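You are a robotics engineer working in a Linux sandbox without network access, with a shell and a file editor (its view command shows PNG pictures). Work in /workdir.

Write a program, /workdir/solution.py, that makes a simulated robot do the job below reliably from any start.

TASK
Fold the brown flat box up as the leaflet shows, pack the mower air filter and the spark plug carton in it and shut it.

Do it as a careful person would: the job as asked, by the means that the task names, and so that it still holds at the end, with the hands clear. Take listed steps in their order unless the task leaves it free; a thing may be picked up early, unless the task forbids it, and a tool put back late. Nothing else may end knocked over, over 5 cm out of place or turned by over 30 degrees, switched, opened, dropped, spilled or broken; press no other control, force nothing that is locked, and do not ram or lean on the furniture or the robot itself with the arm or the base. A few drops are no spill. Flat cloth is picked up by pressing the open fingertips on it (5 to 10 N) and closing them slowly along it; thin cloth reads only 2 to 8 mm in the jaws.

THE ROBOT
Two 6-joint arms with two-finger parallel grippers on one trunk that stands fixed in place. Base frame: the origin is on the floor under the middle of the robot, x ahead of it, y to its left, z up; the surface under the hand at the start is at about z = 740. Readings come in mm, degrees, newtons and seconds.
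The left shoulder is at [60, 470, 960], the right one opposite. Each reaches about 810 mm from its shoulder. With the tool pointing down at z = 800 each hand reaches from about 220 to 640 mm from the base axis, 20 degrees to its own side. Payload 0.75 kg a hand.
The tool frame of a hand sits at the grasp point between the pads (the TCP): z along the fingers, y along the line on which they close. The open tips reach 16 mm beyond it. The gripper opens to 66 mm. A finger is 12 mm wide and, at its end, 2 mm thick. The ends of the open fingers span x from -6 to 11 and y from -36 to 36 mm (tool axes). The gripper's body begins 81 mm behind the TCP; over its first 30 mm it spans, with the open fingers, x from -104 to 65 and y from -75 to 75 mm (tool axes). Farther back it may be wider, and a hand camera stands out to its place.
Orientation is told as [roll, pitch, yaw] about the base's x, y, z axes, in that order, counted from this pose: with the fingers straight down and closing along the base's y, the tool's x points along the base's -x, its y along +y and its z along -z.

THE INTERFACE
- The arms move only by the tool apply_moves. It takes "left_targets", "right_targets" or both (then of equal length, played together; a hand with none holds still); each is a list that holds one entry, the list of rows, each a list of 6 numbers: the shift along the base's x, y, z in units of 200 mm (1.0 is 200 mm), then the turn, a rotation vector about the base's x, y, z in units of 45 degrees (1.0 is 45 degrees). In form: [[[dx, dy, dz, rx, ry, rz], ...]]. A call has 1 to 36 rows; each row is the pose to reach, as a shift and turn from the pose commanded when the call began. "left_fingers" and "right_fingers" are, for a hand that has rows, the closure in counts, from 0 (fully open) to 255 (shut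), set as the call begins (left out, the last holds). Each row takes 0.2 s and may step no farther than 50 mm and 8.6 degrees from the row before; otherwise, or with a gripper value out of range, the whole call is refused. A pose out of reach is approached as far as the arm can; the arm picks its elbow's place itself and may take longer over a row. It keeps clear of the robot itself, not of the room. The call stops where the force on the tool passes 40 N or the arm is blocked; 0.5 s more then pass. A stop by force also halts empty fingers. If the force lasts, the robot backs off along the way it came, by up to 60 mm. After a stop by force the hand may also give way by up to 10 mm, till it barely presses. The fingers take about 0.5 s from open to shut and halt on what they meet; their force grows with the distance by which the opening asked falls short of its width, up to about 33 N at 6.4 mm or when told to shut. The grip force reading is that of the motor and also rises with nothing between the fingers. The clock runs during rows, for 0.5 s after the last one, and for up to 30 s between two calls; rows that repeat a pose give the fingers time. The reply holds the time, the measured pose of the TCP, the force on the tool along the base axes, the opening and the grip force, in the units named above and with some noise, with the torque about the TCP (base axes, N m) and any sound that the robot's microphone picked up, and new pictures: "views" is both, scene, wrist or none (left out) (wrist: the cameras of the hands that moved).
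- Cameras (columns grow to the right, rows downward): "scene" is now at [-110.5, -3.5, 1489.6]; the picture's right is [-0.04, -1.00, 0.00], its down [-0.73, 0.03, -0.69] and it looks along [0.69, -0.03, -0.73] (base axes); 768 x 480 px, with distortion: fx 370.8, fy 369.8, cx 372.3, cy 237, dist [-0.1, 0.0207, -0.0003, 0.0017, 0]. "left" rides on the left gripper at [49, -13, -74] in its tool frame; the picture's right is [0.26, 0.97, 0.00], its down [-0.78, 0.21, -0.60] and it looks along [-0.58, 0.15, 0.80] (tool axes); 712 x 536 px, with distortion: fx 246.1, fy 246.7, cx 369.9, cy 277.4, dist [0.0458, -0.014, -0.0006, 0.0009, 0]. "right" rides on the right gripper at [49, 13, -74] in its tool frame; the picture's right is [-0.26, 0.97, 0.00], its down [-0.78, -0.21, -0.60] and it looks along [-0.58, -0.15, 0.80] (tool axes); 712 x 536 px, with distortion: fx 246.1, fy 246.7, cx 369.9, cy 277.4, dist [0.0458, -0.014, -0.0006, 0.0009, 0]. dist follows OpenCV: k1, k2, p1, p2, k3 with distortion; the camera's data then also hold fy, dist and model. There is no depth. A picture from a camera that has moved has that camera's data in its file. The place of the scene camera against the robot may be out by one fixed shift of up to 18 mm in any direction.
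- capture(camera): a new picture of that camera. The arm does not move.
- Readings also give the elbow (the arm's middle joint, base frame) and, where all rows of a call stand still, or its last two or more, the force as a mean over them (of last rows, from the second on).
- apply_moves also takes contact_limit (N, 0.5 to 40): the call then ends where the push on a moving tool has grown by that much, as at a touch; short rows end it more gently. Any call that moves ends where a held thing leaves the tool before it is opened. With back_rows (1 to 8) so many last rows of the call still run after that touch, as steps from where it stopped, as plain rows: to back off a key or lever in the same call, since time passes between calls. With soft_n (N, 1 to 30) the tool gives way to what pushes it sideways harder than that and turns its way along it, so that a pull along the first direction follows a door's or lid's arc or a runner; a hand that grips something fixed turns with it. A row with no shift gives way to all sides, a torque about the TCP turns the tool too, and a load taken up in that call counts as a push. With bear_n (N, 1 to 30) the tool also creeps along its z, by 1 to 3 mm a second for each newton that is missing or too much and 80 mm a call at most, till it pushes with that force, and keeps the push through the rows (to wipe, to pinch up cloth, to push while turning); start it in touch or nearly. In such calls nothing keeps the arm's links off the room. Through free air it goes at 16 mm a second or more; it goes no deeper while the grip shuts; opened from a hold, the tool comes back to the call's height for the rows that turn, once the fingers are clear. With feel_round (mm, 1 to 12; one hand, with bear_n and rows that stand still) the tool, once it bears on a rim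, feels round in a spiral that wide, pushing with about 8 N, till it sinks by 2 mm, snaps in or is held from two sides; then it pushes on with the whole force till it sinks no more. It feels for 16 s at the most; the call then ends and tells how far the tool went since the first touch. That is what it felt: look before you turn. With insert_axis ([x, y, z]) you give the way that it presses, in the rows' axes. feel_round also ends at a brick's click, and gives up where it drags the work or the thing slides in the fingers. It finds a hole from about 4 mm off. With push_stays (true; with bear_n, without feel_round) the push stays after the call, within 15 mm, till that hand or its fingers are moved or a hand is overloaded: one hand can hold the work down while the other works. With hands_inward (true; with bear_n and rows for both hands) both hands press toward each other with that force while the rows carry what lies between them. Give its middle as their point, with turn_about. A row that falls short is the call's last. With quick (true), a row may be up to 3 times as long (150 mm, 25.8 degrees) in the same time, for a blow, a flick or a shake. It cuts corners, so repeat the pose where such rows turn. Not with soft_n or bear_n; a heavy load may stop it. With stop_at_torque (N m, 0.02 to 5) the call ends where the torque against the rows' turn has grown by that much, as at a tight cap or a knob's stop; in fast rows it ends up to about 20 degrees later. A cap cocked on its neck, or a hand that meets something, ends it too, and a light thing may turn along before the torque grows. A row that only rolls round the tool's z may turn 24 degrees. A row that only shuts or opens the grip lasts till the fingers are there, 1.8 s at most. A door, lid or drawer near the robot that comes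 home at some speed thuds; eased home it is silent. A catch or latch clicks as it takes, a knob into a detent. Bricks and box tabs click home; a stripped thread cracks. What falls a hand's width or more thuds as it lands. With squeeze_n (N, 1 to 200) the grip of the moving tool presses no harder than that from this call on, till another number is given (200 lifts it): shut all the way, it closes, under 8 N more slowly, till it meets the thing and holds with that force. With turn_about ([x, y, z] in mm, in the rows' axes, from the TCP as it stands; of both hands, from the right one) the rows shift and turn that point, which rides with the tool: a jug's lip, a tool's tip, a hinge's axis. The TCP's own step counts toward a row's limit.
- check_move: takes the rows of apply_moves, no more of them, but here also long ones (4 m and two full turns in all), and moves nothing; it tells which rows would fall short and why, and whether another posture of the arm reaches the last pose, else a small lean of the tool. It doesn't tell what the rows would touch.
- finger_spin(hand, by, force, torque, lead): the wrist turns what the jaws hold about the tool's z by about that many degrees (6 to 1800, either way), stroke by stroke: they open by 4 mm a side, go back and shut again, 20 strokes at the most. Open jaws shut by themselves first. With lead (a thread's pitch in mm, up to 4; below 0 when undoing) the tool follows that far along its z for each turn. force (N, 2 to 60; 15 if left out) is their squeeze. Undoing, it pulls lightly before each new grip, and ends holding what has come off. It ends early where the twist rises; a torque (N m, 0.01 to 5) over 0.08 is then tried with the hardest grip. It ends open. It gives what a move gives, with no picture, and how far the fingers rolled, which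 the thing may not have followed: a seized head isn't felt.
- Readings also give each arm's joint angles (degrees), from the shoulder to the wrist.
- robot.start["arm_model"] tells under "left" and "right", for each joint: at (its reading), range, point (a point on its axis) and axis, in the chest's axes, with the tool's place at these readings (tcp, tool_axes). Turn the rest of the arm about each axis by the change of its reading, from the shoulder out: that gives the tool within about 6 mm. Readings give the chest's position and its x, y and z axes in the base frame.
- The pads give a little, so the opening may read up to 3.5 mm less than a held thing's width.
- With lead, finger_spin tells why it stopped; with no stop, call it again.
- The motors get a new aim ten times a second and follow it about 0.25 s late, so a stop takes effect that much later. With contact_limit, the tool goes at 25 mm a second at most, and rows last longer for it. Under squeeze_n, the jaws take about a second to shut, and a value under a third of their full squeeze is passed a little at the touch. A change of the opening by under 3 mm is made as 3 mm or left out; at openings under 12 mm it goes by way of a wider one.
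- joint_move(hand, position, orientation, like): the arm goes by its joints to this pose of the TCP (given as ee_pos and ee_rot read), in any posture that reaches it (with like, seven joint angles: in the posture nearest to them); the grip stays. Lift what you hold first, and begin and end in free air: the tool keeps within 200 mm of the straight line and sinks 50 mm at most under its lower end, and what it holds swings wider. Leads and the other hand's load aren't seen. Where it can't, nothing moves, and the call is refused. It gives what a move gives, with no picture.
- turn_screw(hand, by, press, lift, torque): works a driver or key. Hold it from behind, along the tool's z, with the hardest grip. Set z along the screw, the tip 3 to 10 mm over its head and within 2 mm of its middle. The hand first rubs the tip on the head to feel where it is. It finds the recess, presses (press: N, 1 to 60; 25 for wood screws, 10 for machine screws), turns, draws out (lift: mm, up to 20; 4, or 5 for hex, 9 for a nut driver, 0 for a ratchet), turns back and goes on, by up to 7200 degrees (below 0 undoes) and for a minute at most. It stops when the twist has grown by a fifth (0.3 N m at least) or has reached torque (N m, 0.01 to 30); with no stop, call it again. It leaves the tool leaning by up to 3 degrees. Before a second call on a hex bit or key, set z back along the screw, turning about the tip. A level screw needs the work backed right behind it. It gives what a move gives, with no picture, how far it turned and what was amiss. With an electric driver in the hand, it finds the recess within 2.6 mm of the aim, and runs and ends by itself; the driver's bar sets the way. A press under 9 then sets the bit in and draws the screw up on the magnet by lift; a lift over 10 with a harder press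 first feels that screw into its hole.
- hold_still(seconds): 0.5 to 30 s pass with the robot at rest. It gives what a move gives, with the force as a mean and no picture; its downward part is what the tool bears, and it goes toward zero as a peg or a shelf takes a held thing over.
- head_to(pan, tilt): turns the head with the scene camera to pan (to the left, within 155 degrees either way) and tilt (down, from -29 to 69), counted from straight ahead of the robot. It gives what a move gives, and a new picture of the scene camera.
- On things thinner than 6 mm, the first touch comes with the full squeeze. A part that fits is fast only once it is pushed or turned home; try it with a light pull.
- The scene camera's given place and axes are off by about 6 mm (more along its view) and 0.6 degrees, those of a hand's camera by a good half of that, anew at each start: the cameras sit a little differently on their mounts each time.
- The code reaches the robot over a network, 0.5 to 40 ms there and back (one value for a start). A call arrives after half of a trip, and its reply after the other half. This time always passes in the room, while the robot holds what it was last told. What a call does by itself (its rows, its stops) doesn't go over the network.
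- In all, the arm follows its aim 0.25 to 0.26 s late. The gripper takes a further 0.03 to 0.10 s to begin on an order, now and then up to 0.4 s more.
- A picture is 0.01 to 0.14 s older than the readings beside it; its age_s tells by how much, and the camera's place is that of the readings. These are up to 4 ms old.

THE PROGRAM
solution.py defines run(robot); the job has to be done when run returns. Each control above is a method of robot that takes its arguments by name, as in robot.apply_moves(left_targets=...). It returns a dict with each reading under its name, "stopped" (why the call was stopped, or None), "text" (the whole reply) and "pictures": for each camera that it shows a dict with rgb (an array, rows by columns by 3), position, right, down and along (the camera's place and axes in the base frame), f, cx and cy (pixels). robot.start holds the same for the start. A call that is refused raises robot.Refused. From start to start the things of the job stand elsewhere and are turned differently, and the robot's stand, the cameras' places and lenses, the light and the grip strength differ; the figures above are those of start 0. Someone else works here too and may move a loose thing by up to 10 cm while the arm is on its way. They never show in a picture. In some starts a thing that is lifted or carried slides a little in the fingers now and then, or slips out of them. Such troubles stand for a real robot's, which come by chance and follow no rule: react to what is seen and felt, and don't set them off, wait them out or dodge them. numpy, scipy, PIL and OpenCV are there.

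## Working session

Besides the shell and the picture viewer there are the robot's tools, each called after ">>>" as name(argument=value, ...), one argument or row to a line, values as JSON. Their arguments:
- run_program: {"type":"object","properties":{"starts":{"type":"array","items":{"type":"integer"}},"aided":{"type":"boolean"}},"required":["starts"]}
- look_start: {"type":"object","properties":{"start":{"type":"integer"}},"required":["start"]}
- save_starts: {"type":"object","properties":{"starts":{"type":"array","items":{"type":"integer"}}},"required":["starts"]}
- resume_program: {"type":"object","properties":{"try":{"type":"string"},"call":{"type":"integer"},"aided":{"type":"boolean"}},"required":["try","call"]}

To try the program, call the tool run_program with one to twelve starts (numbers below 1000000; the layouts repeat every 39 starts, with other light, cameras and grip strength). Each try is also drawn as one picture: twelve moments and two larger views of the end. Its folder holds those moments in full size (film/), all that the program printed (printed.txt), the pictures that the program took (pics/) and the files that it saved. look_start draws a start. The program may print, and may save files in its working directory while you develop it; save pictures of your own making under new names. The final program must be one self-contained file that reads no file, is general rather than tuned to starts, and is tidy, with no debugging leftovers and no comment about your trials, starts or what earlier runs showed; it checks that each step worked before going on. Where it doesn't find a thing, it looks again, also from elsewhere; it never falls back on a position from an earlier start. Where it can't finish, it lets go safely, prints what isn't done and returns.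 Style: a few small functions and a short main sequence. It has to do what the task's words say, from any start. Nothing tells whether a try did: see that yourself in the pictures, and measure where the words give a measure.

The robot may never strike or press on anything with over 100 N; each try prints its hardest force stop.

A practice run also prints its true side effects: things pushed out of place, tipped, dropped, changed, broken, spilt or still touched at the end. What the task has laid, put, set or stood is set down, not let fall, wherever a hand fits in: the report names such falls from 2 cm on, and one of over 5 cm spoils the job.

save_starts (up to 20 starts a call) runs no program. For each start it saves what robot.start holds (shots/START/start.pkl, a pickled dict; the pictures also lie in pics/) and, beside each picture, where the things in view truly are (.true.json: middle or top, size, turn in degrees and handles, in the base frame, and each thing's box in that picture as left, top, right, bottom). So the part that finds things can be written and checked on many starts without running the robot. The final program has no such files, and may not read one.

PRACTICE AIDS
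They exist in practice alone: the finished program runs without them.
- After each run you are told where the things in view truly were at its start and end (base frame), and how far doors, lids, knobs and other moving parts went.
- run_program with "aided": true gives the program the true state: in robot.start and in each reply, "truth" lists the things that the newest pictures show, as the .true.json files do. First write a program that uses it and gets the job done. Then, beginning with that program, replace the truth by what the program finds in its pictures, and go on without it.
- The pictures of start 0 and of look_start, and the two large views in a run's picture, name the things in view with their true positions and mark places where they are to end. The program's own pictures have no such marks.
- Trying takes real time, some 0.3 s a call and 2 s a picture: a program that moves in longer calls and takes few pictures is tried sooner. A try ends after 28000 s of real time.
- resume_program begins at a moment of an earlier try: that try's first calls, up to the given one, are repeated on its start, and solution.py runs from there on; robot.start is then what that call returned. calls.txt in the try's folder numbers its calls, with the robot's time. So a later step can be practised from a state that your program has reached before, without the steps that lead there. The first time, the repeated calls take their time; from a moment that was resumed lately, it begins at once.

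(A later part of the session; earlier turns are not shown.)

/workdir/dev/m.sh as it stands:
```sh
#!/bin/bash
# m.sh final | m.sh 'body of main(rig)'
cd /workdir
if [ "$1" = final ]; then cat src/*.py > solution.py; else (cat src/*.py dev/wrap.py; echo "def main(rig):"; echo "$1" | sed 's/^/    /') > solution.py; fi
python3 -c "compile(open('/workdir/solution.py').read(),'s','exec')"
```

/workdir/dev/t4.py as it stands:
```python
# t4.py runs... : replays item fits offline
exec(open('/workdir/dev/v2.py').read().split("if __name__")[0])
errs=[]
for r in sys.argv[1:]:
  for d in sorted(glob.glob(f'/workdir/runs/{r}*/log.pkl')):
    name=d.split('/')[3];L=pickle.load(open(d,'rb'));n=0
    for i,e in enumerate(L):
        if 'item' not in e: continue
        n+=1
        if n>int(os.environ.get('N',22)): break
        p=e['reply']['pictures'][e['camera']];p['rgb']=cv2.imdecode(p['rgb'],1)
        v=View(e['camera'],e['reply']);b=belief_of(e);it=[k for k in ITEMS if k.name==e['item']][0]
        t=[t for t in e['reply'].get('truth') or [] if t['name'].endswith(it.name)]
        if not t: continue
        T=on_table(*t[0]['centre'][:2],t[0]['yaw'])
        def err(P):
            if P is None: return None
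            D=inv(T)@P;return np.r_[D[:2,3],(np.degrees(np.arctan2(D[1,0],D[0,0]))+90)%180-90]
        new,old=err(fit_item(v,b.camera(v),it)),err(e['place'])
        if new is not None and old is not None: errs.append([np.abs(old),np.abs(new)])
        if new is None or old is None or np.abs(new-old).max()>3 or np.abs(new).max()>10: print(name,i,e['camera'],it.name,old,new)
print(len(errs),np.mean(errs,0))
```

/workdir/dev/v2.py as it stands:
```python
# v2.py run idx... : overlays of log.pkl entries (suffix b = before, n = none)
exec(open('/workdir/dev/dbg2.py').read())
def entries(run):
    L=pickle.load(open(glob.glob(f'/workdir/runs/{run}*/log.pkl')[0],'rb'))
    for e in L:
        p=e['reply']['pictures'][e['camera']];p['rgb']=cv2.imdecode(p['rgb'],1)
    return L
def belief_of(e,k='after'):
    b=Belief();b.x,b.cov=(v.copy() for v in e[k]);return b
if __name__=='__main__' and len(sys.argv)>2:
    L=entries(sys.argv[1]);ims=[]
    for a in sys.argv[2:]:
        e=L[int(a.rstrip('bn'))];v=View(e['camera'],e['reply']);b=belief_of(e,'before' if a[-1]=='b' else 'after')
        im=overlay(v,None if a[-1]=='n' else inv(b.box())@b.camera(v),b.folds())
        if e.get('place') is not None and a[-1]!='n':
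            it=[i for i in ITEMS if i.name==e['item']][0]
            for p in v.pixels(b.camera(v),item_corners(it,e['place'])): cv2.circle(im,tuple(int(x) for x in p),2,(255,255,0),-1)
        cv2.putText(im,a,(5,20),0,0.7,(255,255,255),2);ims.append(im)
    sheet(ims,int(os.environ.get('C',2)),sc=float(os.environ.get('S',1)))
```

```bash
cd /workdir && cat src/e_items.py src/i_main.py; cat dev/wrap.py
```

```text
# ---------------------------------------------------------------- the filter and the carton

Item = namedtuple('Item', 'name size hues squeeze slot')
ITEMS = (Item('air filter', (110, 52, 20), (0, 39), 10, (22, 5)),
         Item('spark plug carton', (88, 22, 22), (44, 70), 8, (-38, 5)))
WAITING_PLACES = [on_table(x, -335, 90) for x in (485, 375, 295)]


def item_corners(item, place):
    length, width, height = item.size
    return apply(place, list(itertools.product((-length / 2, length / 2), (-width / 2, width / 2), (0, height))))


def item_patch(view, camera, item):
    """The pixels of the strongest patch of an item's colour on the table, and their base x, y; None if there is none."""
    hue, saturation, value = cv2.cvtColor(view.rgb, cv2.COLOR_RGB2HSV).transpose(2, 0, 1)
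    stronger_than_card = ((saturation * value > np.interp(hue, [20, 26, 40, 47], [65, 120, 120, 95]))
                          & (saturation > np.interp(hue, [48, 54], [0.53, 0.44])))
    pixels = np.argwhere((hue >= item.hues[0]) & (hue <= item.hues[1]) & stronger_than_card)[:, ::-1]
    places = view.places(camera, pixels, TABLE + 15)
    near = ((places > [180, -440]) & (places < [750, 340])).all(1)
    if near.sum() < 15:
        return None
    pixels, places = pixels[near], places[near]
    cells, plan = ((places - [180, -440]) / 3).astype(int).T, np.zeros((191, 261), np.uint8)
    plan[tuple(cells)] = 1
    labels = cv2.connectedComponents(cv2.dilate(plan, np.ones((7, 7), np.uint8)))[1][tuple(cells)]
    chosen = labels == np.bincount(labels, saturation[pixels[:, 1], pixels[:, 0]] ** 6).argmax()
    return pixels[chosen], places[chosen]


def fit_item(view, camera, item):
    """The pose at which an item's silhouette covers its colour and none of the table; None if it is not seen."""
    patch = item_patch(view, camera, item)
    if patch is None:
        return None
    coloured = cv2.fillConvexPoly(np.zeros(view.rgb.shape[:2], np.uint8), cv2.convexHull(patch[0].astype(np.int32)), 1)
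    size = np.ptp(patch[0], axis=0).max()
    step, rim = max(1, size // 70), np.ones((size // 2 + 9,) * 2, np.uint8)
    rows, columns = np.array(np.nonzero(cv2.dilate(coloured, rim)[::step, ::step])) * step
    rgb = view.rgb[rows, columns]
    blue = np.clip(warmth(rgb) / np.median([*warmth(rgb)[is_table(rgb)], -0.1]), 0, 1)  # glare is paler than the table
    evidence = np.where(coloured[rows, columns], 1.0, -0.05 * is_card(rgb) - is_table(rgb) * blue ** 3)

    def cover(place):
        corners = view.pixels(camera, item_corners(item, on_table(*place)))
        hull = cv2.convexHull(corners.astype(np.float32))[:, 0]
        outward = unit((np.roll(hull, -1, 0) - hull)[:, ::-1] * [1, -1])
        beyond = (np.c_[columns, rows] @ outward.T - (hull * outward).sum(1)).max(1)
        return np.clip(0.5 - beyond / (2 * step), 0, 1) @ evidence * step ** 2, cv2.contourArea(hull)

    middle, _, angle = cv2.minAreaRect(patch[1].astype(np.float32))
    fits = [minimize(lambda x: -cover(x)[0], start, method='Nelder-Mead',
                     options=dict(initial_simplex=start + np.eye(4, 3, -1) * 8, xatol=0.2, fatol=1))
            for start in np.array([[*middle, angle + extra] for extra in (0, 45, 90, 135)])]
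    place = min(fits, key=lambda fit: fit.fun).x
    score, area = cover(place)
    return on_table(*place) if score > 0.15 * area else None


def see_item(rig, camera, item):
    view = rig.view(camera)
    return fit_item(view, rig.belief.camera(view), item)


def find_item(rig, item):
    """An item's pose from the scene camera, or else from the right hand's camera at several places."""
    rig.park(*SIDE)
    for spot in (None, (300, -300, 30), (300, -120, 30), (400, -250, 0), (470, -120, 0)):
        if spot:
            rig.swing('right', pose(turn(Y, spot[2]) @ TOOL_DOWN, [*spot[:2], TABLE + 220]), fingers=66)
        place = see_item(rig, 'right' if spot else 'scene', item)
        if place is not None:
            return place
    raise Trouble(f'the {item.name} is not found')


def item_grips(rig, place, target):
    """The ways to take an item across its middle and set it down at the target, the easiest first.
    Each is a pair of tool poses; the hand leans along the item where that lengthens its reach."""
    grips = []
    for lean, end, flip in itertools.product((20, 10, 30), (1, -1), (1, -1)):
        grip = placed(tool_frame([sind(lean), 0, -cosd(lean)], flip * Y), PAD, [3, 0, 6])
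        pair = place @ pose(turn(Z, 90 - 90 * end)) @ grip, target @ grip
        if rig.right.reaches(*pair, *(shifted(tool, Z * 90) for tool in pair)):
            rolls = [rig.right.reading(tool)[5] for tool in pair]
            grips.append((abs(lean - 20) * 8 + np.abs(rolls).max() + np.ptp(rolls), pair))
    return [pair for _, pair in sorted(grips, key=lambda grip: grip[0])]


def drag_into_reach(rig, item, place):
    """Presses the shut fingers lightly on an item that lies too far off, or too near the trunk, to be gripped,
    and drags it."""
    top = apply(place, Z * item.size[2])

    def on_top(point):
        away = (point - shoulder('right')) * [1, 1, 0]
        lean = np.clip((np.linalg.norm(away) - 530) / 3.2, 15, 50)
        frame = tool_frame(unit(away) * sind(lean) - Z * cosd(lean), np.cross(Z, away))
        return placed(frame if top[0] > 330 else pose(turn(Y, 30) @ TOOL_DOWN), PAD, point)

    way = np.array([400, -230, top[2]]) - top
    rig.bear('right', on_top(top), PAD, 7, 0)
    rig.move('right', on_top(top + way * 130 / max(np.linalg.norm(way), 130)), speed=10, press=7)
    rig.lift_off('right', 90)


def pick(rig, item, place, target):
    """Takes an item, after closer looks from above. Returns the tool's pose for setting it down, or None."""
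    for _ in range(3):
        grips = item_grips(rig, place, target)
        if not grips:
            return drag_into_reach(rig, item, place)
        below = [pair for pair in grips if np.less(gap(rig.right.goal(), shifted(pair[0], Z * 90)), (25, 20)).all()]
        if below:
            break
        rig.swing('right', shifted(grips[0][0], Z * 90), fingers=min(item.size[1] + 22, 66))
        place = see_item(rig, 'right', item)
        if place is None:
            return None
    else:
        return None
    take, put = below[0]
    rig.move('right', shifted(take, Z * 28), settle=1.5)
    again = see_item(rig, 'right', item)
    unmoved = again is not None and (np.abs(apply(inv(place), again[:3, 3])[:2]) < [25, 6]).all()
    if unmoved and rig.move('right', take, speed=5, settle=2.0, contact_limit=20):
        rig.move('right', take, fingers=0, squeeze_n=item.squeeze, free=False)
        rig.wait(1)
        rig.right.carrying = abs(rig.right.opening - item.size[1] + 1) < 5
    return put if rig.right.carrying else None


def carry(rig, item, place, target):
    """Carries an item to the target, as low as the way allows, and sets it down."""
    arm, put = rig.right, pick(rig, item, place, target)
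    if put is not None:
        start, box = arm.goal(), rig.belief.box()
        boxed = [np.abs(apply(inv(box), tool[:3, 3])[:2]).max() < 130 for tool in (start, put)]
        way = [shifted(start, Z * (64 if boxed[0] else 34)), shifted(put, Z * (64 if boxed[1] else 34))]
        if boxed[1] and not boxed[0] and apply(inv(box), start[:3, 3])[1] < -200:
            way[1:1] = [shifted(put, Z * height - box[:3, 1] * 190) for height in (34, 64)]
        if rig.move('right', way[0], speed=12, free=False) and rig.swing('right', *way[1:], speed=18, settle=2.0):
            rig.move('right', put, speed=10, free=False)
            rig.move('right', put, press=2)
    arm.carrying = False
    rig.move('right', arm.goal(), fingers=min(item.size[1] + 16, 66), free=False)
    rig.move('right', raised(arm.goal()), speed=18, free=False)


def bring(rig, item, choose_target, arrived):
    """Carries an item until it is seen to have arrived."""
    for attempt in itertools.count():
        place = find_item(rig, item)
        if arrived(item_corners(item, place)):
            return
        if attempt == 8:
            raise Trouble(f'the {item.name} cannot be moved')
        carry(rig, item, place, choose_target())


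def clear_space(rig):
    """Moves the things that lie where the box is to be folded to the side."""
    def aside(corners):
        return (corners[:, 1] < np.interp(corners[:, 0], [425, 440, 500, 560], [-265, -150, -90, -20])).all()

    for item, other in zip(ITEMS, ITEMS[::-1]):
        def free_place():
            taken = item_corners(other, find_item(rig, other))[:, :2]
            return max(WAITING_PLACES, key=lambda place: min(95, *np.linalg.norm(taken - place[:2, 3], axis=1)))

        bring(rig, item, free_place, aside)


def pack(rig):
    """Lays both things in the tray, side by side and clear of where the flap and the wings go in."""
    def packed(corners):
        return (np.abs(apply(inv(rig.belief.box()), corners)[:, :2] - [0, 7]) < [78, 69]).all()

    for item in ITEMS * 2:
        def slot():
            watch(rig)
            return rig.belief.box() @ pose(turn(Z, 90), [*item.slot, CARD])

        bring(rig, item, slot, packed)


# ---------------------------------------------------------------- the job

STEPS = (survey, clear_space, fold_sides, fold_ears, roll_front, crease_lid, raise_lid, pack, shut_lid)


def let_go(rig):
    """Sets down what is carried, opens both hands and takes them clear."""
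    for hand, arm in rig.arms.items():
        try:
            arm.restart()
            if arm.carrying:
                rig.move(hand, shifted(arm.goal(), Z * (TABLE + 9 - apply(arm.goal(), PAD)[2])), speed=8, contact_limit=8)
            rig.move(hand, arm.goal(), fingers=50, free=False)
            rig.move(hand, raised(arm.goal(), OVERVIEW), speed=14, free=False)
            rig.park(hand)
        except Exception as trouble:
            print(f'The {hand} hand may not be clear: {trouble}.')


def run(robot):
    rig = Rig(robot)
    for count, step in enumerate(STEPS):
        try:
            step(rig)
        except Exception as trouble:
            print(f'Stopped: {trouble}. Not done:', ', '.join(left.__name__.replace('_', ' ') for left in STEPS[count:]))
            return let_go(rig)
    print('The box is folded, packed and shut.')


# ======================= DEV WRAPPER (not part of the final program)
import pickle,traceback,time
np.set_printoptions(precision=1,suppress=True,linewidth=220)
LOG=[];SEEN={};BEL={};TXT=open('log.txt','w');RIG=[]
def note(*a):
    print(*a,file=TXT); TXT.flush()
TN={'right side':'side+','left side':'side-','front wall':'front','wall top':'rim','inner wall':'inner','back wall':'back','lid':'lid','lid flap':'flap',
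 'right front ear':'front ear+','left front ear':'front ear-','right back ear':'back ear+','left back ear':'back ear-','right lid wing':'wing+','left lid wing':'wing-'}
def tfolds(o): return {TN[t['name'][15:]]:t['now'] for t in o.get('truth') or [] if t['name'][15:] in TN}
def tru(o,force=False):
    f=tfolds(o);out=[]
    for t in o.get('truth') or []:
        k={'brown flat box':'B','mower air filter':'F','spark plug carton':'C'}.get(t['name'])
        if k:
            s=f"{k}{[round(v) for v in t['centre']]}{t['yaw']:.0f}"+(f"t{t['tilt']}" if t['tilt'] else '')
            if s!=SEEN.get(k) or (force and k=='B'): out.append(s);SEEN[k]=s
    return ' '.join(out+[f'{k}={f[k]:.1f}' for k in CREASES if k in f and abs(f[k]-SEEN.get(k,0))>0.5 and not SEEN.update({k:f[k]})])
def told(rig,hand,done):
    arm=rig.arms[hand];C=rig.belief.box();T=inv(C)@arm.tool();G=inv(C)@arm.goal()
    tips=apply(T,[PAD-Y*arm.opening/2,PAD+Y*arm.opening/2]).round()
    note(' ',hand[0],*(tips if arm.opening>1 else tips[:1]),'e',(T-G)[:3,3].round(),'P',round(arm.press),'F',(np.array(rig.reply[hand+'_contact_force'])@C[:3,:3]).round(),'w',arm.opening,*(['g',round(g)] if (g:=rig.reply[hand+'_grasp_force'])>3 and arm.opening>.5 else []),'t',round(rig.reply['clock']),tru(rig.reply))
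def patch(owner,name,after):
    f=getattr(owner,name) if owner else globals()[name]
    def g(*a,**k):
        r=f(*a,**k);after(r,*a,**k);return r
    setattr(owner,name,g) if owner else globals().update({name:g})
patch(Rig,'move',lambda r,rig,hand,*a,**k:told(rig,hand,r))
def _take(r,rig,reply):
    if reply.get('stopped'): note('STOP',reply['stopped'][:150])
    if 'out of reach' in reply['text']: note('STOP reach',[l for l in reply['text'].splitlines() if 'out of reach' in l])
    if reply.get('heard'): note('HEARD',reply['heard'])
patch(Rig,'take',_take)
def keep(views,belief,**extra):
    ids=[]
    for v in views:
        old=[i for i,e in enumerate(LOG) if e['id'] is v.reply]
        e=dict(id=v.reply,camera=v.name,after=(belief.x.copy(),belief.cov.copy()),**extra)
        if old: e['before']=LOG[old[0]].get('before');LOG[old[0]]=e
        else: LOG.append(e)
        ids.append(old[0] if old else len(LOG)-1)
    return ids
_refit=refit
def refit(belief,views,choices):
    before=(belief.x.copy(),belief.cov.copy());t0=time.process_time()
    r=_refit(belief,views,choices);sc=[support(v,belief.edges(v,belief.x)) for v in views]
    note('LOOK',keep(views,belief,before=before,choices=choices),'ok' if r else 'BAD',*[f'{(s>.4).sum()}/{(s<0).sum()}' for s in sc],belief['box'],' '.join(f'{k}={v:.0f}' for k,v in belief.folds().items() if (k in choices or abs(v-BEL.get(k,0))>1.5) and not BEL.update({k:v})),'| TRUE',tru(views[0].reply,True),tru(views[-1].reply),
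        *[f'!!{k}={a:.0f}' for k,a in {**tfolds(views[0].reply),**tfolds(views[-1].reply)}.items() if abs(a-belief[k])>6],f'cpu {time.process_time()-t0:.1f}')
    return r
def _fit(r,view,camera,item):
    note('ITEM',keep([view],RIG[0].belief,item=item.name,place=r),view.name,item.name,None if r is None else (r[:2,3],round(np.degrees(np.arctan2(r[1,0],r[0,0])))),'| TRUE',*[(t['centre'],t['yaw']) for t in view.reply.get('truth') or [] if t['name'].endswith(item.name)])
patch(None,'fit_item',_fit)
patch(None,'calibrate',lambda r,rig,hand:note('CAL',hand,r,rig.belief[hand+' joints'],rig.belief[hand+' mount'],rig.belief['box'],tru(rig.reply,True)))
def peek(rig,camera='scene',tag=''):
    v=rig.view(camera);note('PEEK',keep([v],rig.belief),tag,tru(v.reply))
def save_state(rig,name):
    d=dict(clock=rig.reply['clock'],x=rig.belief.x,cov=rig.belief.cov,arms={h:{k:v for k,v in a.__dict__.items() if k!='belief'} for h,a in rig.arms.items()})
    pickle.dump(d,open(f'state_{rig.robot.n+rig.robot.base}.pkl','wb'));note('STATE before',name,'call',rig.robot.n+rig.robot.base,'clock',rig.reply['clock'],'real',round(time.time()-T0))
def load_state(rig,run,call):
    import glob
    d=pickle.load(open(glob.glob(f'/workdir/runs/{run}*/state_{call}.pkl')[0],'rb'));rig.robot.base=call
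    rig.belief.x,rig.belief.cov=d['x'],d['cov']
    for h,a in rig.arms.items(): a.__dict__.update(d['arms'][h])
def auto(rig):
    import glob
    best=min(((sum(np.abs(d['arms'][h]['joints']-a.joints).sum() for h,a in rig.arms.items()),-int(f.split('state_')[1][:-4]) if abs(d.get('clock',1e9)-rig.reply['clock'])<.2 else 0,f) for f in sorted(glob.glob('/workdir/runs/*/state_*.pkl')) if f.split('/')[3]>='057' and 'x' in (d:=pickle.load(open(f,'rb')))))
    note('RESUME',best);load_state(rig,best[2].split('/')[3],int(best[2].split('state_')[1][:-4]))
def marked(name):
    f=globals()[name]
    def g(rig,*a,**k):
        save_state(rig,name+' '+' '.join(str(getattr(x,'name',x)) for x in a if isinstance(x,(str,int,float,Item))));return f(rig,*a,**k)
    g.__name__=name;globals()[name]=g
for _n in 'slide_box turn_box pinch fold_ear raise_front push_over seat_inner_wall lift_lid carry tip_lid tuck_flap'.split()+[s.__name__ for s in STEPS]: marked(_n)
STEPS=[globals()[s.__name__] for s in STEPS]
class Counted:
    def __init__(s,r): s.r=r;s.n=s.base=0;s.start=r.start;s.Refused=r.Refused
    def __getattr__(s,k):
        f=getattr(s.r,k)
        def g(*a,**kw):
            s.n+=1;return f(*a,**kw)
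        return g
def dump():
    out=[]
    for e in LOG:
        o=dict(e['id']);p=dict(o['pictures'][e['camera']]);p['rgb']=cv2.imencode('.png',np.ascontiguousarray(p['rgb']))[1];o['pictures']={e['camera']:p}
        out.append({**e,'id':None,'reply':o})
    pickle.dump(out,open('log.pkl','wb'))
def steps(rig,first,last=None):
    for step in STEPS[STEPS.index(first):None if last is None else STEPS.index(last)+1]: step(rig)
def run(robot):
    global T0;T0=time.time()
    rig=Rig(Counted(robot));RIG[:]=[rig]
    try: main(rig);note('DONE');print('done')
    except Exception as e:
        note(traceback.format_exc());print('FAILED',repr(e)[:200])
    save_state(rig,'end');peek(rig);dump()
```

```bash
cd /workdir && cat src/g_front.py src/h_lid.py
```

```text
# ---------------------------------------------------------------- rolling the front wall over the ears

def from_front(rig, point, local=PAD, lean=45.0):
    """The right tool's pose, leaning out over the front wall, with one of its points at a point of the box's frame."""
    return rig.belief.box() @ placed(tool_frame([0, sind(lean), -cosd(lean)], Y), local, point)


def spanning(rig, upper, lower):
    """The right tool's pose and opening that put its fingertips on two points of the box's frame."""
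    _, across, up = upper - lower
    lean = max(np.degrees(np.arctan2(up, across)), 0)
    opening = across / cosd(lean)
    rig.right.contact = tip(opening, 1)
    return from_front(rig, upper, PAD + Y * opening / 2, lean), opening


def on_inner_wall(front, roll, inset):
    """A point on the inner wall's outer face, `inset` from its edge, at these angles of the front wall and of the
    two creases above it together."""
    rim = np.clip(roll - 13, roll / 2, 93)
    return on_card('inner', -184.7 + inset, front=front, rim=rim, inner=roll - rim)


def watch_front(rig, choices=None):
    rig.swing('right', from_front(rig, [0, -170, 150], lean=20))
    watch(rig, 'right', choices)


def raise_front(rig):
    """The left hand tips the box up by its far wall, so that the right hand's lower finger gets under the inner
    wall's edge. With the box pressed down again, that finger lifts the front wall."""
    def at(angle, radius=88.0):
        return from_front(rig, [60, -81.5 - radius * cosd(angle), 3 + radius * sind(angle)], PAD - Y * 12, 50)

    grip, rig.left.contact = far_wall_grip(rig), PAD
    if take_wall(rig, 'left', grip):
        rig.swing('right', raised(at(2, 125)), at(2, 125), fingers=24, settle=1.5)
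        rig.move('left', shifted(grip, Z * 28), speed=8, free=False)
        rig.move('right', at(3), speed=6, free=False)
        rig.move('left', grip, speed=8, press=18)
        rig.move('right', *map(at, range(10, 95, 12)), speed=8, free=False)
        rig.wait(10)
        rig.move('right', at(75), at(55), at(45, 130), speed=15, free=False)
        rig.move('left', grip, free=False)
    leave_wall(rig, 'left')
    watch_front(rig, {'front': np.arange(0, 71, 5)})


def straddle(rig, front, roll, inset, press=0.0):
    """Backs the front wall with the right hand's lower finger while the upper one bears on the inner wall.
    Returns how far the hand stays above that pose."""
    tool, opening = spanning(rig, on_inner_wall(front, roll, inset), on_card('front', -115, front=front) - Y)
    rig.move('right', tool, fingers=opening, squeeze_n=200, speed=7, free=False, press=press)
    return (rig.right.tool() - tool)[2, 3]


def push_over(rig, wide=53.0):
    """Pushes the front wall upright and the inner wall over the ears. The first push creases the rim, but drives the
    ears in; they are let spring back against the front wall before the inner wall is pressed past them."""
    def at(point, lean=55):
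        return from_front(rig, point, PAD + Y * wide / 2, lean)

    rig.move('right', at([0, -185, 110]), at([0, -185, 50]), fingers=wide, speed=18, settle=2.0)
    rig.move('right', *[at(on_inner_wall(front, 40, 17), 52 + front / 7) for front in (25, 40, 55, 70, 86)],
             speed=8, free=False)
    for roll, press in ((60, 6), (85, 10)):
        straddle(rig, 86, roll, 17, press)
    for front in (88, 85, 90, 87):
        for angle in (76, front):
            straddle(rig, angle, 46, 12)
        for roll, inset, press in ((78, 26, 10), (100, 38, 24), (104, 16, 12), (125, 12, 12)):
            above = straddle(rig, front, roll, inset, press)
            if press > 20:
                rig.wait(6)
        if above < 8:
            break
        straddle(rig, front - 5, 90, 15, 5)
    rig.lift_off('left')
    rig.move('left', raised(rig.left.goal()))
    rig.park('left')
    for roll in (138, 152):
        if straddle(rig, 90, roll, 5, 3) > 4:
            straddle(rig, 90, roll, 5, 10)


def seat_inner_wall(rig):
    """Squeezes the roll, rocks it until the tabs have slid along the bottom, and presses it down.
    Says whether the inner wall came to lie against the ears."""
    arm, box = rig.right, rig.belief.box()
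    arm.contact, middle = PAD, [0, -78, 15]
    rig.move('right', from_front(rig, middle, lean=0), fingers=0, speed=6, press=3)
    for lean in (8, -3) * 6:
        if arm.opening < 9.5:
            break
        rig.move('right', from_front(rig, middle, lean=lean), speed=6, press=4)
    rig.move('right', from_front(rig, middle, lean=0), speed=6, press=4)
    rig.move('right', arm.goal(), **bearing(25))
    rig.wait(2)
    rolled = arm.opening < 11
    rig.move('right', arm.goal(), free=False)
    arm.restart()
    rig.move('right', arm.goal(), fingers=40, free=False)
    rig.belief.expect('box', rig.belief['box'] + Y * (apply(inv(box) @ arm.tool(), PAD) - middle), [3, 3, 1])
    rig.lift_off('right', 100)
    return rolled


def press_rim(rig, x=0.0):
    """Presses on the rolled wall with the flank of the shut fingers; their tips would dig into the card."""
    rig.bear('right', from_front(rig, [x, -66, 51], lean=50), PAD, 22, 0)


def roll_front(rig):
    """Raises the front wall and rolls it over the ears, until both tabs have clicked into their slots."""
    rig.clicks = 0
    for _ in range(8):
        slide_box(rig, 310, 95)
        if rig.belief['front'] < 35:
            raise_front(rig)
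            continue
        hold_down(rig, 'left', (0, 35), 45, 20)
        watch_front(rig)
        push_over(rig)
        rolled = seat_inner_wall(rig)
        for name, angle in (('front', 89), ('rim', 82), ('inner', 97), ('front ear+', 90), ('front ear-', 90)):
            rig.belief.expect(name, angle, 1.5)
        for x in (0, 45, -30) if rolled else ():
            watch_front(rig, {name: (84, 89) for name in ('side+', 'side-')})
            if rig.clicks >= 2:
                return rig.park('right')
            press_rim(rig, x)
            rig.lift_off('right')
        watch_front(rig, {'front': (45, 55, 70, 89), 'rim': (30, 55, 80), 'inner': (10, 45, 99)})
        rig.park('right')
    raise Trouble("the inner wall's tabs do not click home")


# ---------------------------------------------------------------- raising and shutting the lid

def from_behind(rig, point, local=PAD):
    """The left tool's pose, leaning out over the lid, with one of its points at a point of the box's frame."""
    return rig.belief.box() @ placed(tool_frame([0, -sind(45), -cosd(45)], Y), local, point)


def lid_pusher(rig, back, lid=0.0, inset=34.0):
    """The left tool's pose that bears on the lid's outer face, `inset` from the lid's end."""
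    return from_behind(rig, on_card('lid', 283.5 - inset, back=back, lid=lid), PAD - Y)


def push_upright(rig):
    """The left fingers go under the lid and push the back wall upright; says whether nothing was in the way.
    A lid that is already bent is pushed near its crease, or its wings would catch on the ears."""
    below, lid = rig.belief['back'] - 15, rig.belief['lid']
    way = [lid_pusher(rig, back, lid, 34 if lid < 25 else 122) for back in np.linspace(below, 91, 9)]
    behind = shifted(way[0], rig.belief.box()[:3, 1] * 55)
    rig.move('left', raised(rig.left.goal(), OVERVIEW), raised(behind, OVERVIEW), behind, fingers=6, settle=2)
    rig.move('left', way[0], fingers=0)
    return rig.move('left', *way, lid_pusher(rig, 91, max(lid, 0) + 12), speed=14, free=False)


def lift_lid(rig):
    """While the right hand holds the tray, the left takes the flap and pulls lid and back wall up together. That
    makes the back wall's crease the softer one, and the lid can then be pushed upright."""
    box = rig.belief.box()

    def lifted(back, pull):
        frames = panel_frames({'back': back, 'flap': rig.belief['flap']})
        grip = placed(tool_frame(-Y, -Z), PAD, [0, 299, CARD / 2])
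        return shifted(box @ frames['flap'] @ grip, (box @ frames['lid'])[:3, 1] * pull)

    if take_wall(rig, 'right', face_grip(rig, 'side-', (-121, -25), [cosd(35), sind(35), 0], -1)):
        held = take_wall(rig, 'left', lifted(rig.belief['back'], 0))
        if held:
            rig.move('left', *[lifted(back, 2) for back in np.linspace(rig.belief['back'], 68, 7)], speed=14, free=False)
            rig.move('left', *[lifted(back, 0) for back in np.linspace(68, 22, 4)], speed=18, free=False)
            rig.belief.expect('back', 22, 3)
        leave_wall(rig, 'left')
        if held:
            push_upright(rig)
            rig.wait(4)
            rig.move('left', *[lid_pusher(rig, back) for back in (75, 60, 45, 30)],
                     shifted(lid_pusher(rig, 30), box[:3, 1] * 55), speed=20, free=False)
            rig.move('left', raised(rig.left.goal(), TABLE + 240))
    leave_wall(rig, 'right')
    rig.park('left')
    rig.belief.expect('lid', 0, 3)
    watch(rig, 'right', {'back': np.arange(0, 70, 3)})
    rig.park('right')


def raise_lid(rig):
    slide_box(rig, rig.right.nearest_x(0) + 97, 38)
    for _ in range(3):
        lift_lid(rig)
        if rig.belief['back'] > 28:
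            return
    raise Trouble('the lid does not stay up')


def tip_lid(rig):
    """While the right hand presses on the front wall, the left tips the lid over the tray and keeps it there.
    Says whether that worked."""
    angles = np.linspace(max(rig.belief['lid'] + 12, 20), max(rig.belief['lid'] + 12, 58), 5)
    press_rim(rig)
    tipped = (push_upright(rig)
              and rig.move('left', *[lid_pusher(rig, 90, lid, 45) for lid in angles], speed=14, free=False)
              and gap(rig.left.tool(), rig.left.goal())[0] < 12)
    if not tipped:
        rig.move('left', shifted(rig.left.goal(), rig.belief.box()[:3, 1] * 200), speed=14, free=False)
    rig.move('right', rig.right.goal(), free=False)
    rig.move('right', from_front(rig, [0, -76, 68], lean=50), from_front(rig, [0, -140, 90], lean=50),
             from_front(rig, [0, -165, 140]), speed=14, free=False)
    if tipped:
        rig.belief.expect('box', rig.belief['box'] - [0, 5, 0], [3, 6, 1])
        for name, angle in (('back', 90), ('lid', angles[-1]), ('rim', 89), ('inner', 90)):
            rig.belief.expect(name, angle, 1.5)
        watch(rig, 'right', {'lid': angles[-1] + np.arange(-12, 10, 3), 'flap': np.arange(42, 85, 8)})
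    return tipped


def tuck_flap(rig):
    """The right hand takes the lid over by its flap, and the left backs the tray. With one fingertip on the lid and
    one on the flap, the right hand bends the flap under, drives it down behind the front wall and presses the lid."""
    left, right, box = rig.left, rig.right, rig.belief.box()
    lid, flap = rig.belief['lid'], rig.belief['flap']

    def off(tool, y, z):
        return shifted(tool, box[:3, :3] @ [0, y, z])

    def on_lid(lid):
        return on_card('lid', 261.5, back=88, lid=lid)

    def on_flap(lid, flap):
        return on_card('flap', 305.5, back=88, lid=lid, flap=flap)

    touch = [from_front(rig, point, PAD - Y * 21) for point in (on_flap(lid, flap), on_flap(max(63, lid + 3), flap + 3))]
    backstop = from_behind(rig, [0, 86, 34])
    rig.move('right', off(touch[0], -38, 31), off(touch[0], -8, 16), fingers=42, squeeze_n=200, settle=1.5)
    rig.move('right', *touch, speed=5, free=False)
    rig.move('left', off(left.goal(), 25, 25), off(backstop, 25, 50), off(backstop, 12, 0), settle=1.5)
    rig.move('left', backstop, speed=4, free=False)
    extra = np.zeros(3)
    for lid, flap in ((65, 92), (66, 110), (67, 114), (71, 115), (75, 115), (79, 113), (83, 106)):
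        tool, opening = spanning(rig, on_lid(lid), on_flap(lid, flap))
        rig.move('right', shifted(tool, extra), fingers=opening - 1, speed=5, free=False)
        yielded = box[:3, 1] * ((left.tool() - backstop)[:3, 3] @ box[:3, 1])
        extra += 0.7 * ((tool - right.tool())[:3, 3] + yielded)
    rig.move('right', shifted(from_front(rig, on_lid(83), right.contact, 16), Z * extra + yielded), speed=6, free=False)
    right.contact = tip(66, 1)
    rig.move('right', shifted(from_front(rig, on_lid(84), right.contact, 16), Z * extra + yielded), fingers=66,
             speed=6, free=False)
    rig.move('right', *[from_front(rig, on_lid(lid), right.contact, 16) for lid in (88, 92)], speed=6, press=7)
    rig.move('left', off(left.goal(), 40, 50), off(left.goal(), 120, 140), free=False)
    rig.move('right', off(right.goal(), 0, 45), off(right.goal(), -100, 100), speed=10, free=False)


def shut_lid(rig):
    for _ in range(4):
        watch_front(rig, {name: rig.belief[name] + np.arange(-9, 10, 3) for name in ('back', 'lid')})
        if tip_lid(rig):
            tuck_flap(rig)
        rig.park(*SIDE)
        rig.wait(5)
        for name, angle in (('back', 88), ('lid', 93), ('flap', 86)):
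            rig.belief.expect(name, angle, 2)
        watch(rig, choices={'back': np.arange(40, 92, 8), 'lid': np.arange(5, 95, 8)})
        if rig.belief['back'] + rig.belief['lid'] > 174:
            return
        rig.belief.expect('flap', 58, 5)
    raise Trouble('the lid does not stay shut')
```

```bash
cd /workdir && rm -rf src_072 && cp -r src src_072 && dev/m.sh 'steps(rig,survey)' && timeout 500 python3 dev/t4.py 068 2>&1 | tail -25
```

```text
068_start100 103 scene spark plug carton [ 6.3 12.9  4.3] [ 6.3 12.9  4.3]
068_start100 105 scene spark plug carton [ 6.3 12.6  4. ] [ 6.3 12.6  4. ]
068_start101 7 right spark plug carton [18.9  2.5  1. ] [18.9  2.6  1.2]
068_start92 3 right air filter None None
068_start92 11 right spark plug carton [13.2 -0.8  0.6] [13.1 -0.8  0.6]
068_start92 121 scene spark plug carton [  6.8 -11.4   9.7] [  6.8 -11.4   9.7]
068_start94 1 scene spark plug carton [ 48.5 334.9  70.3] [ 3.6 -1.8 -2.9]
068_start94 3 scene spark plug carton [ 79.8 368.9  66.8] [ 3.7 -1.7 -2.6]
068_start98 95 scene spark plug carton [  4.  -11.6   2.1] [  4.  -11.9   4.2]
068_start98 97 scene spark plug carton [  4.1 -11.6   2.1] [  4.2 -11.6   2.2]
134 [[4.3 8.4 2.3]
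 [3.4 3.1 1.3]]
```

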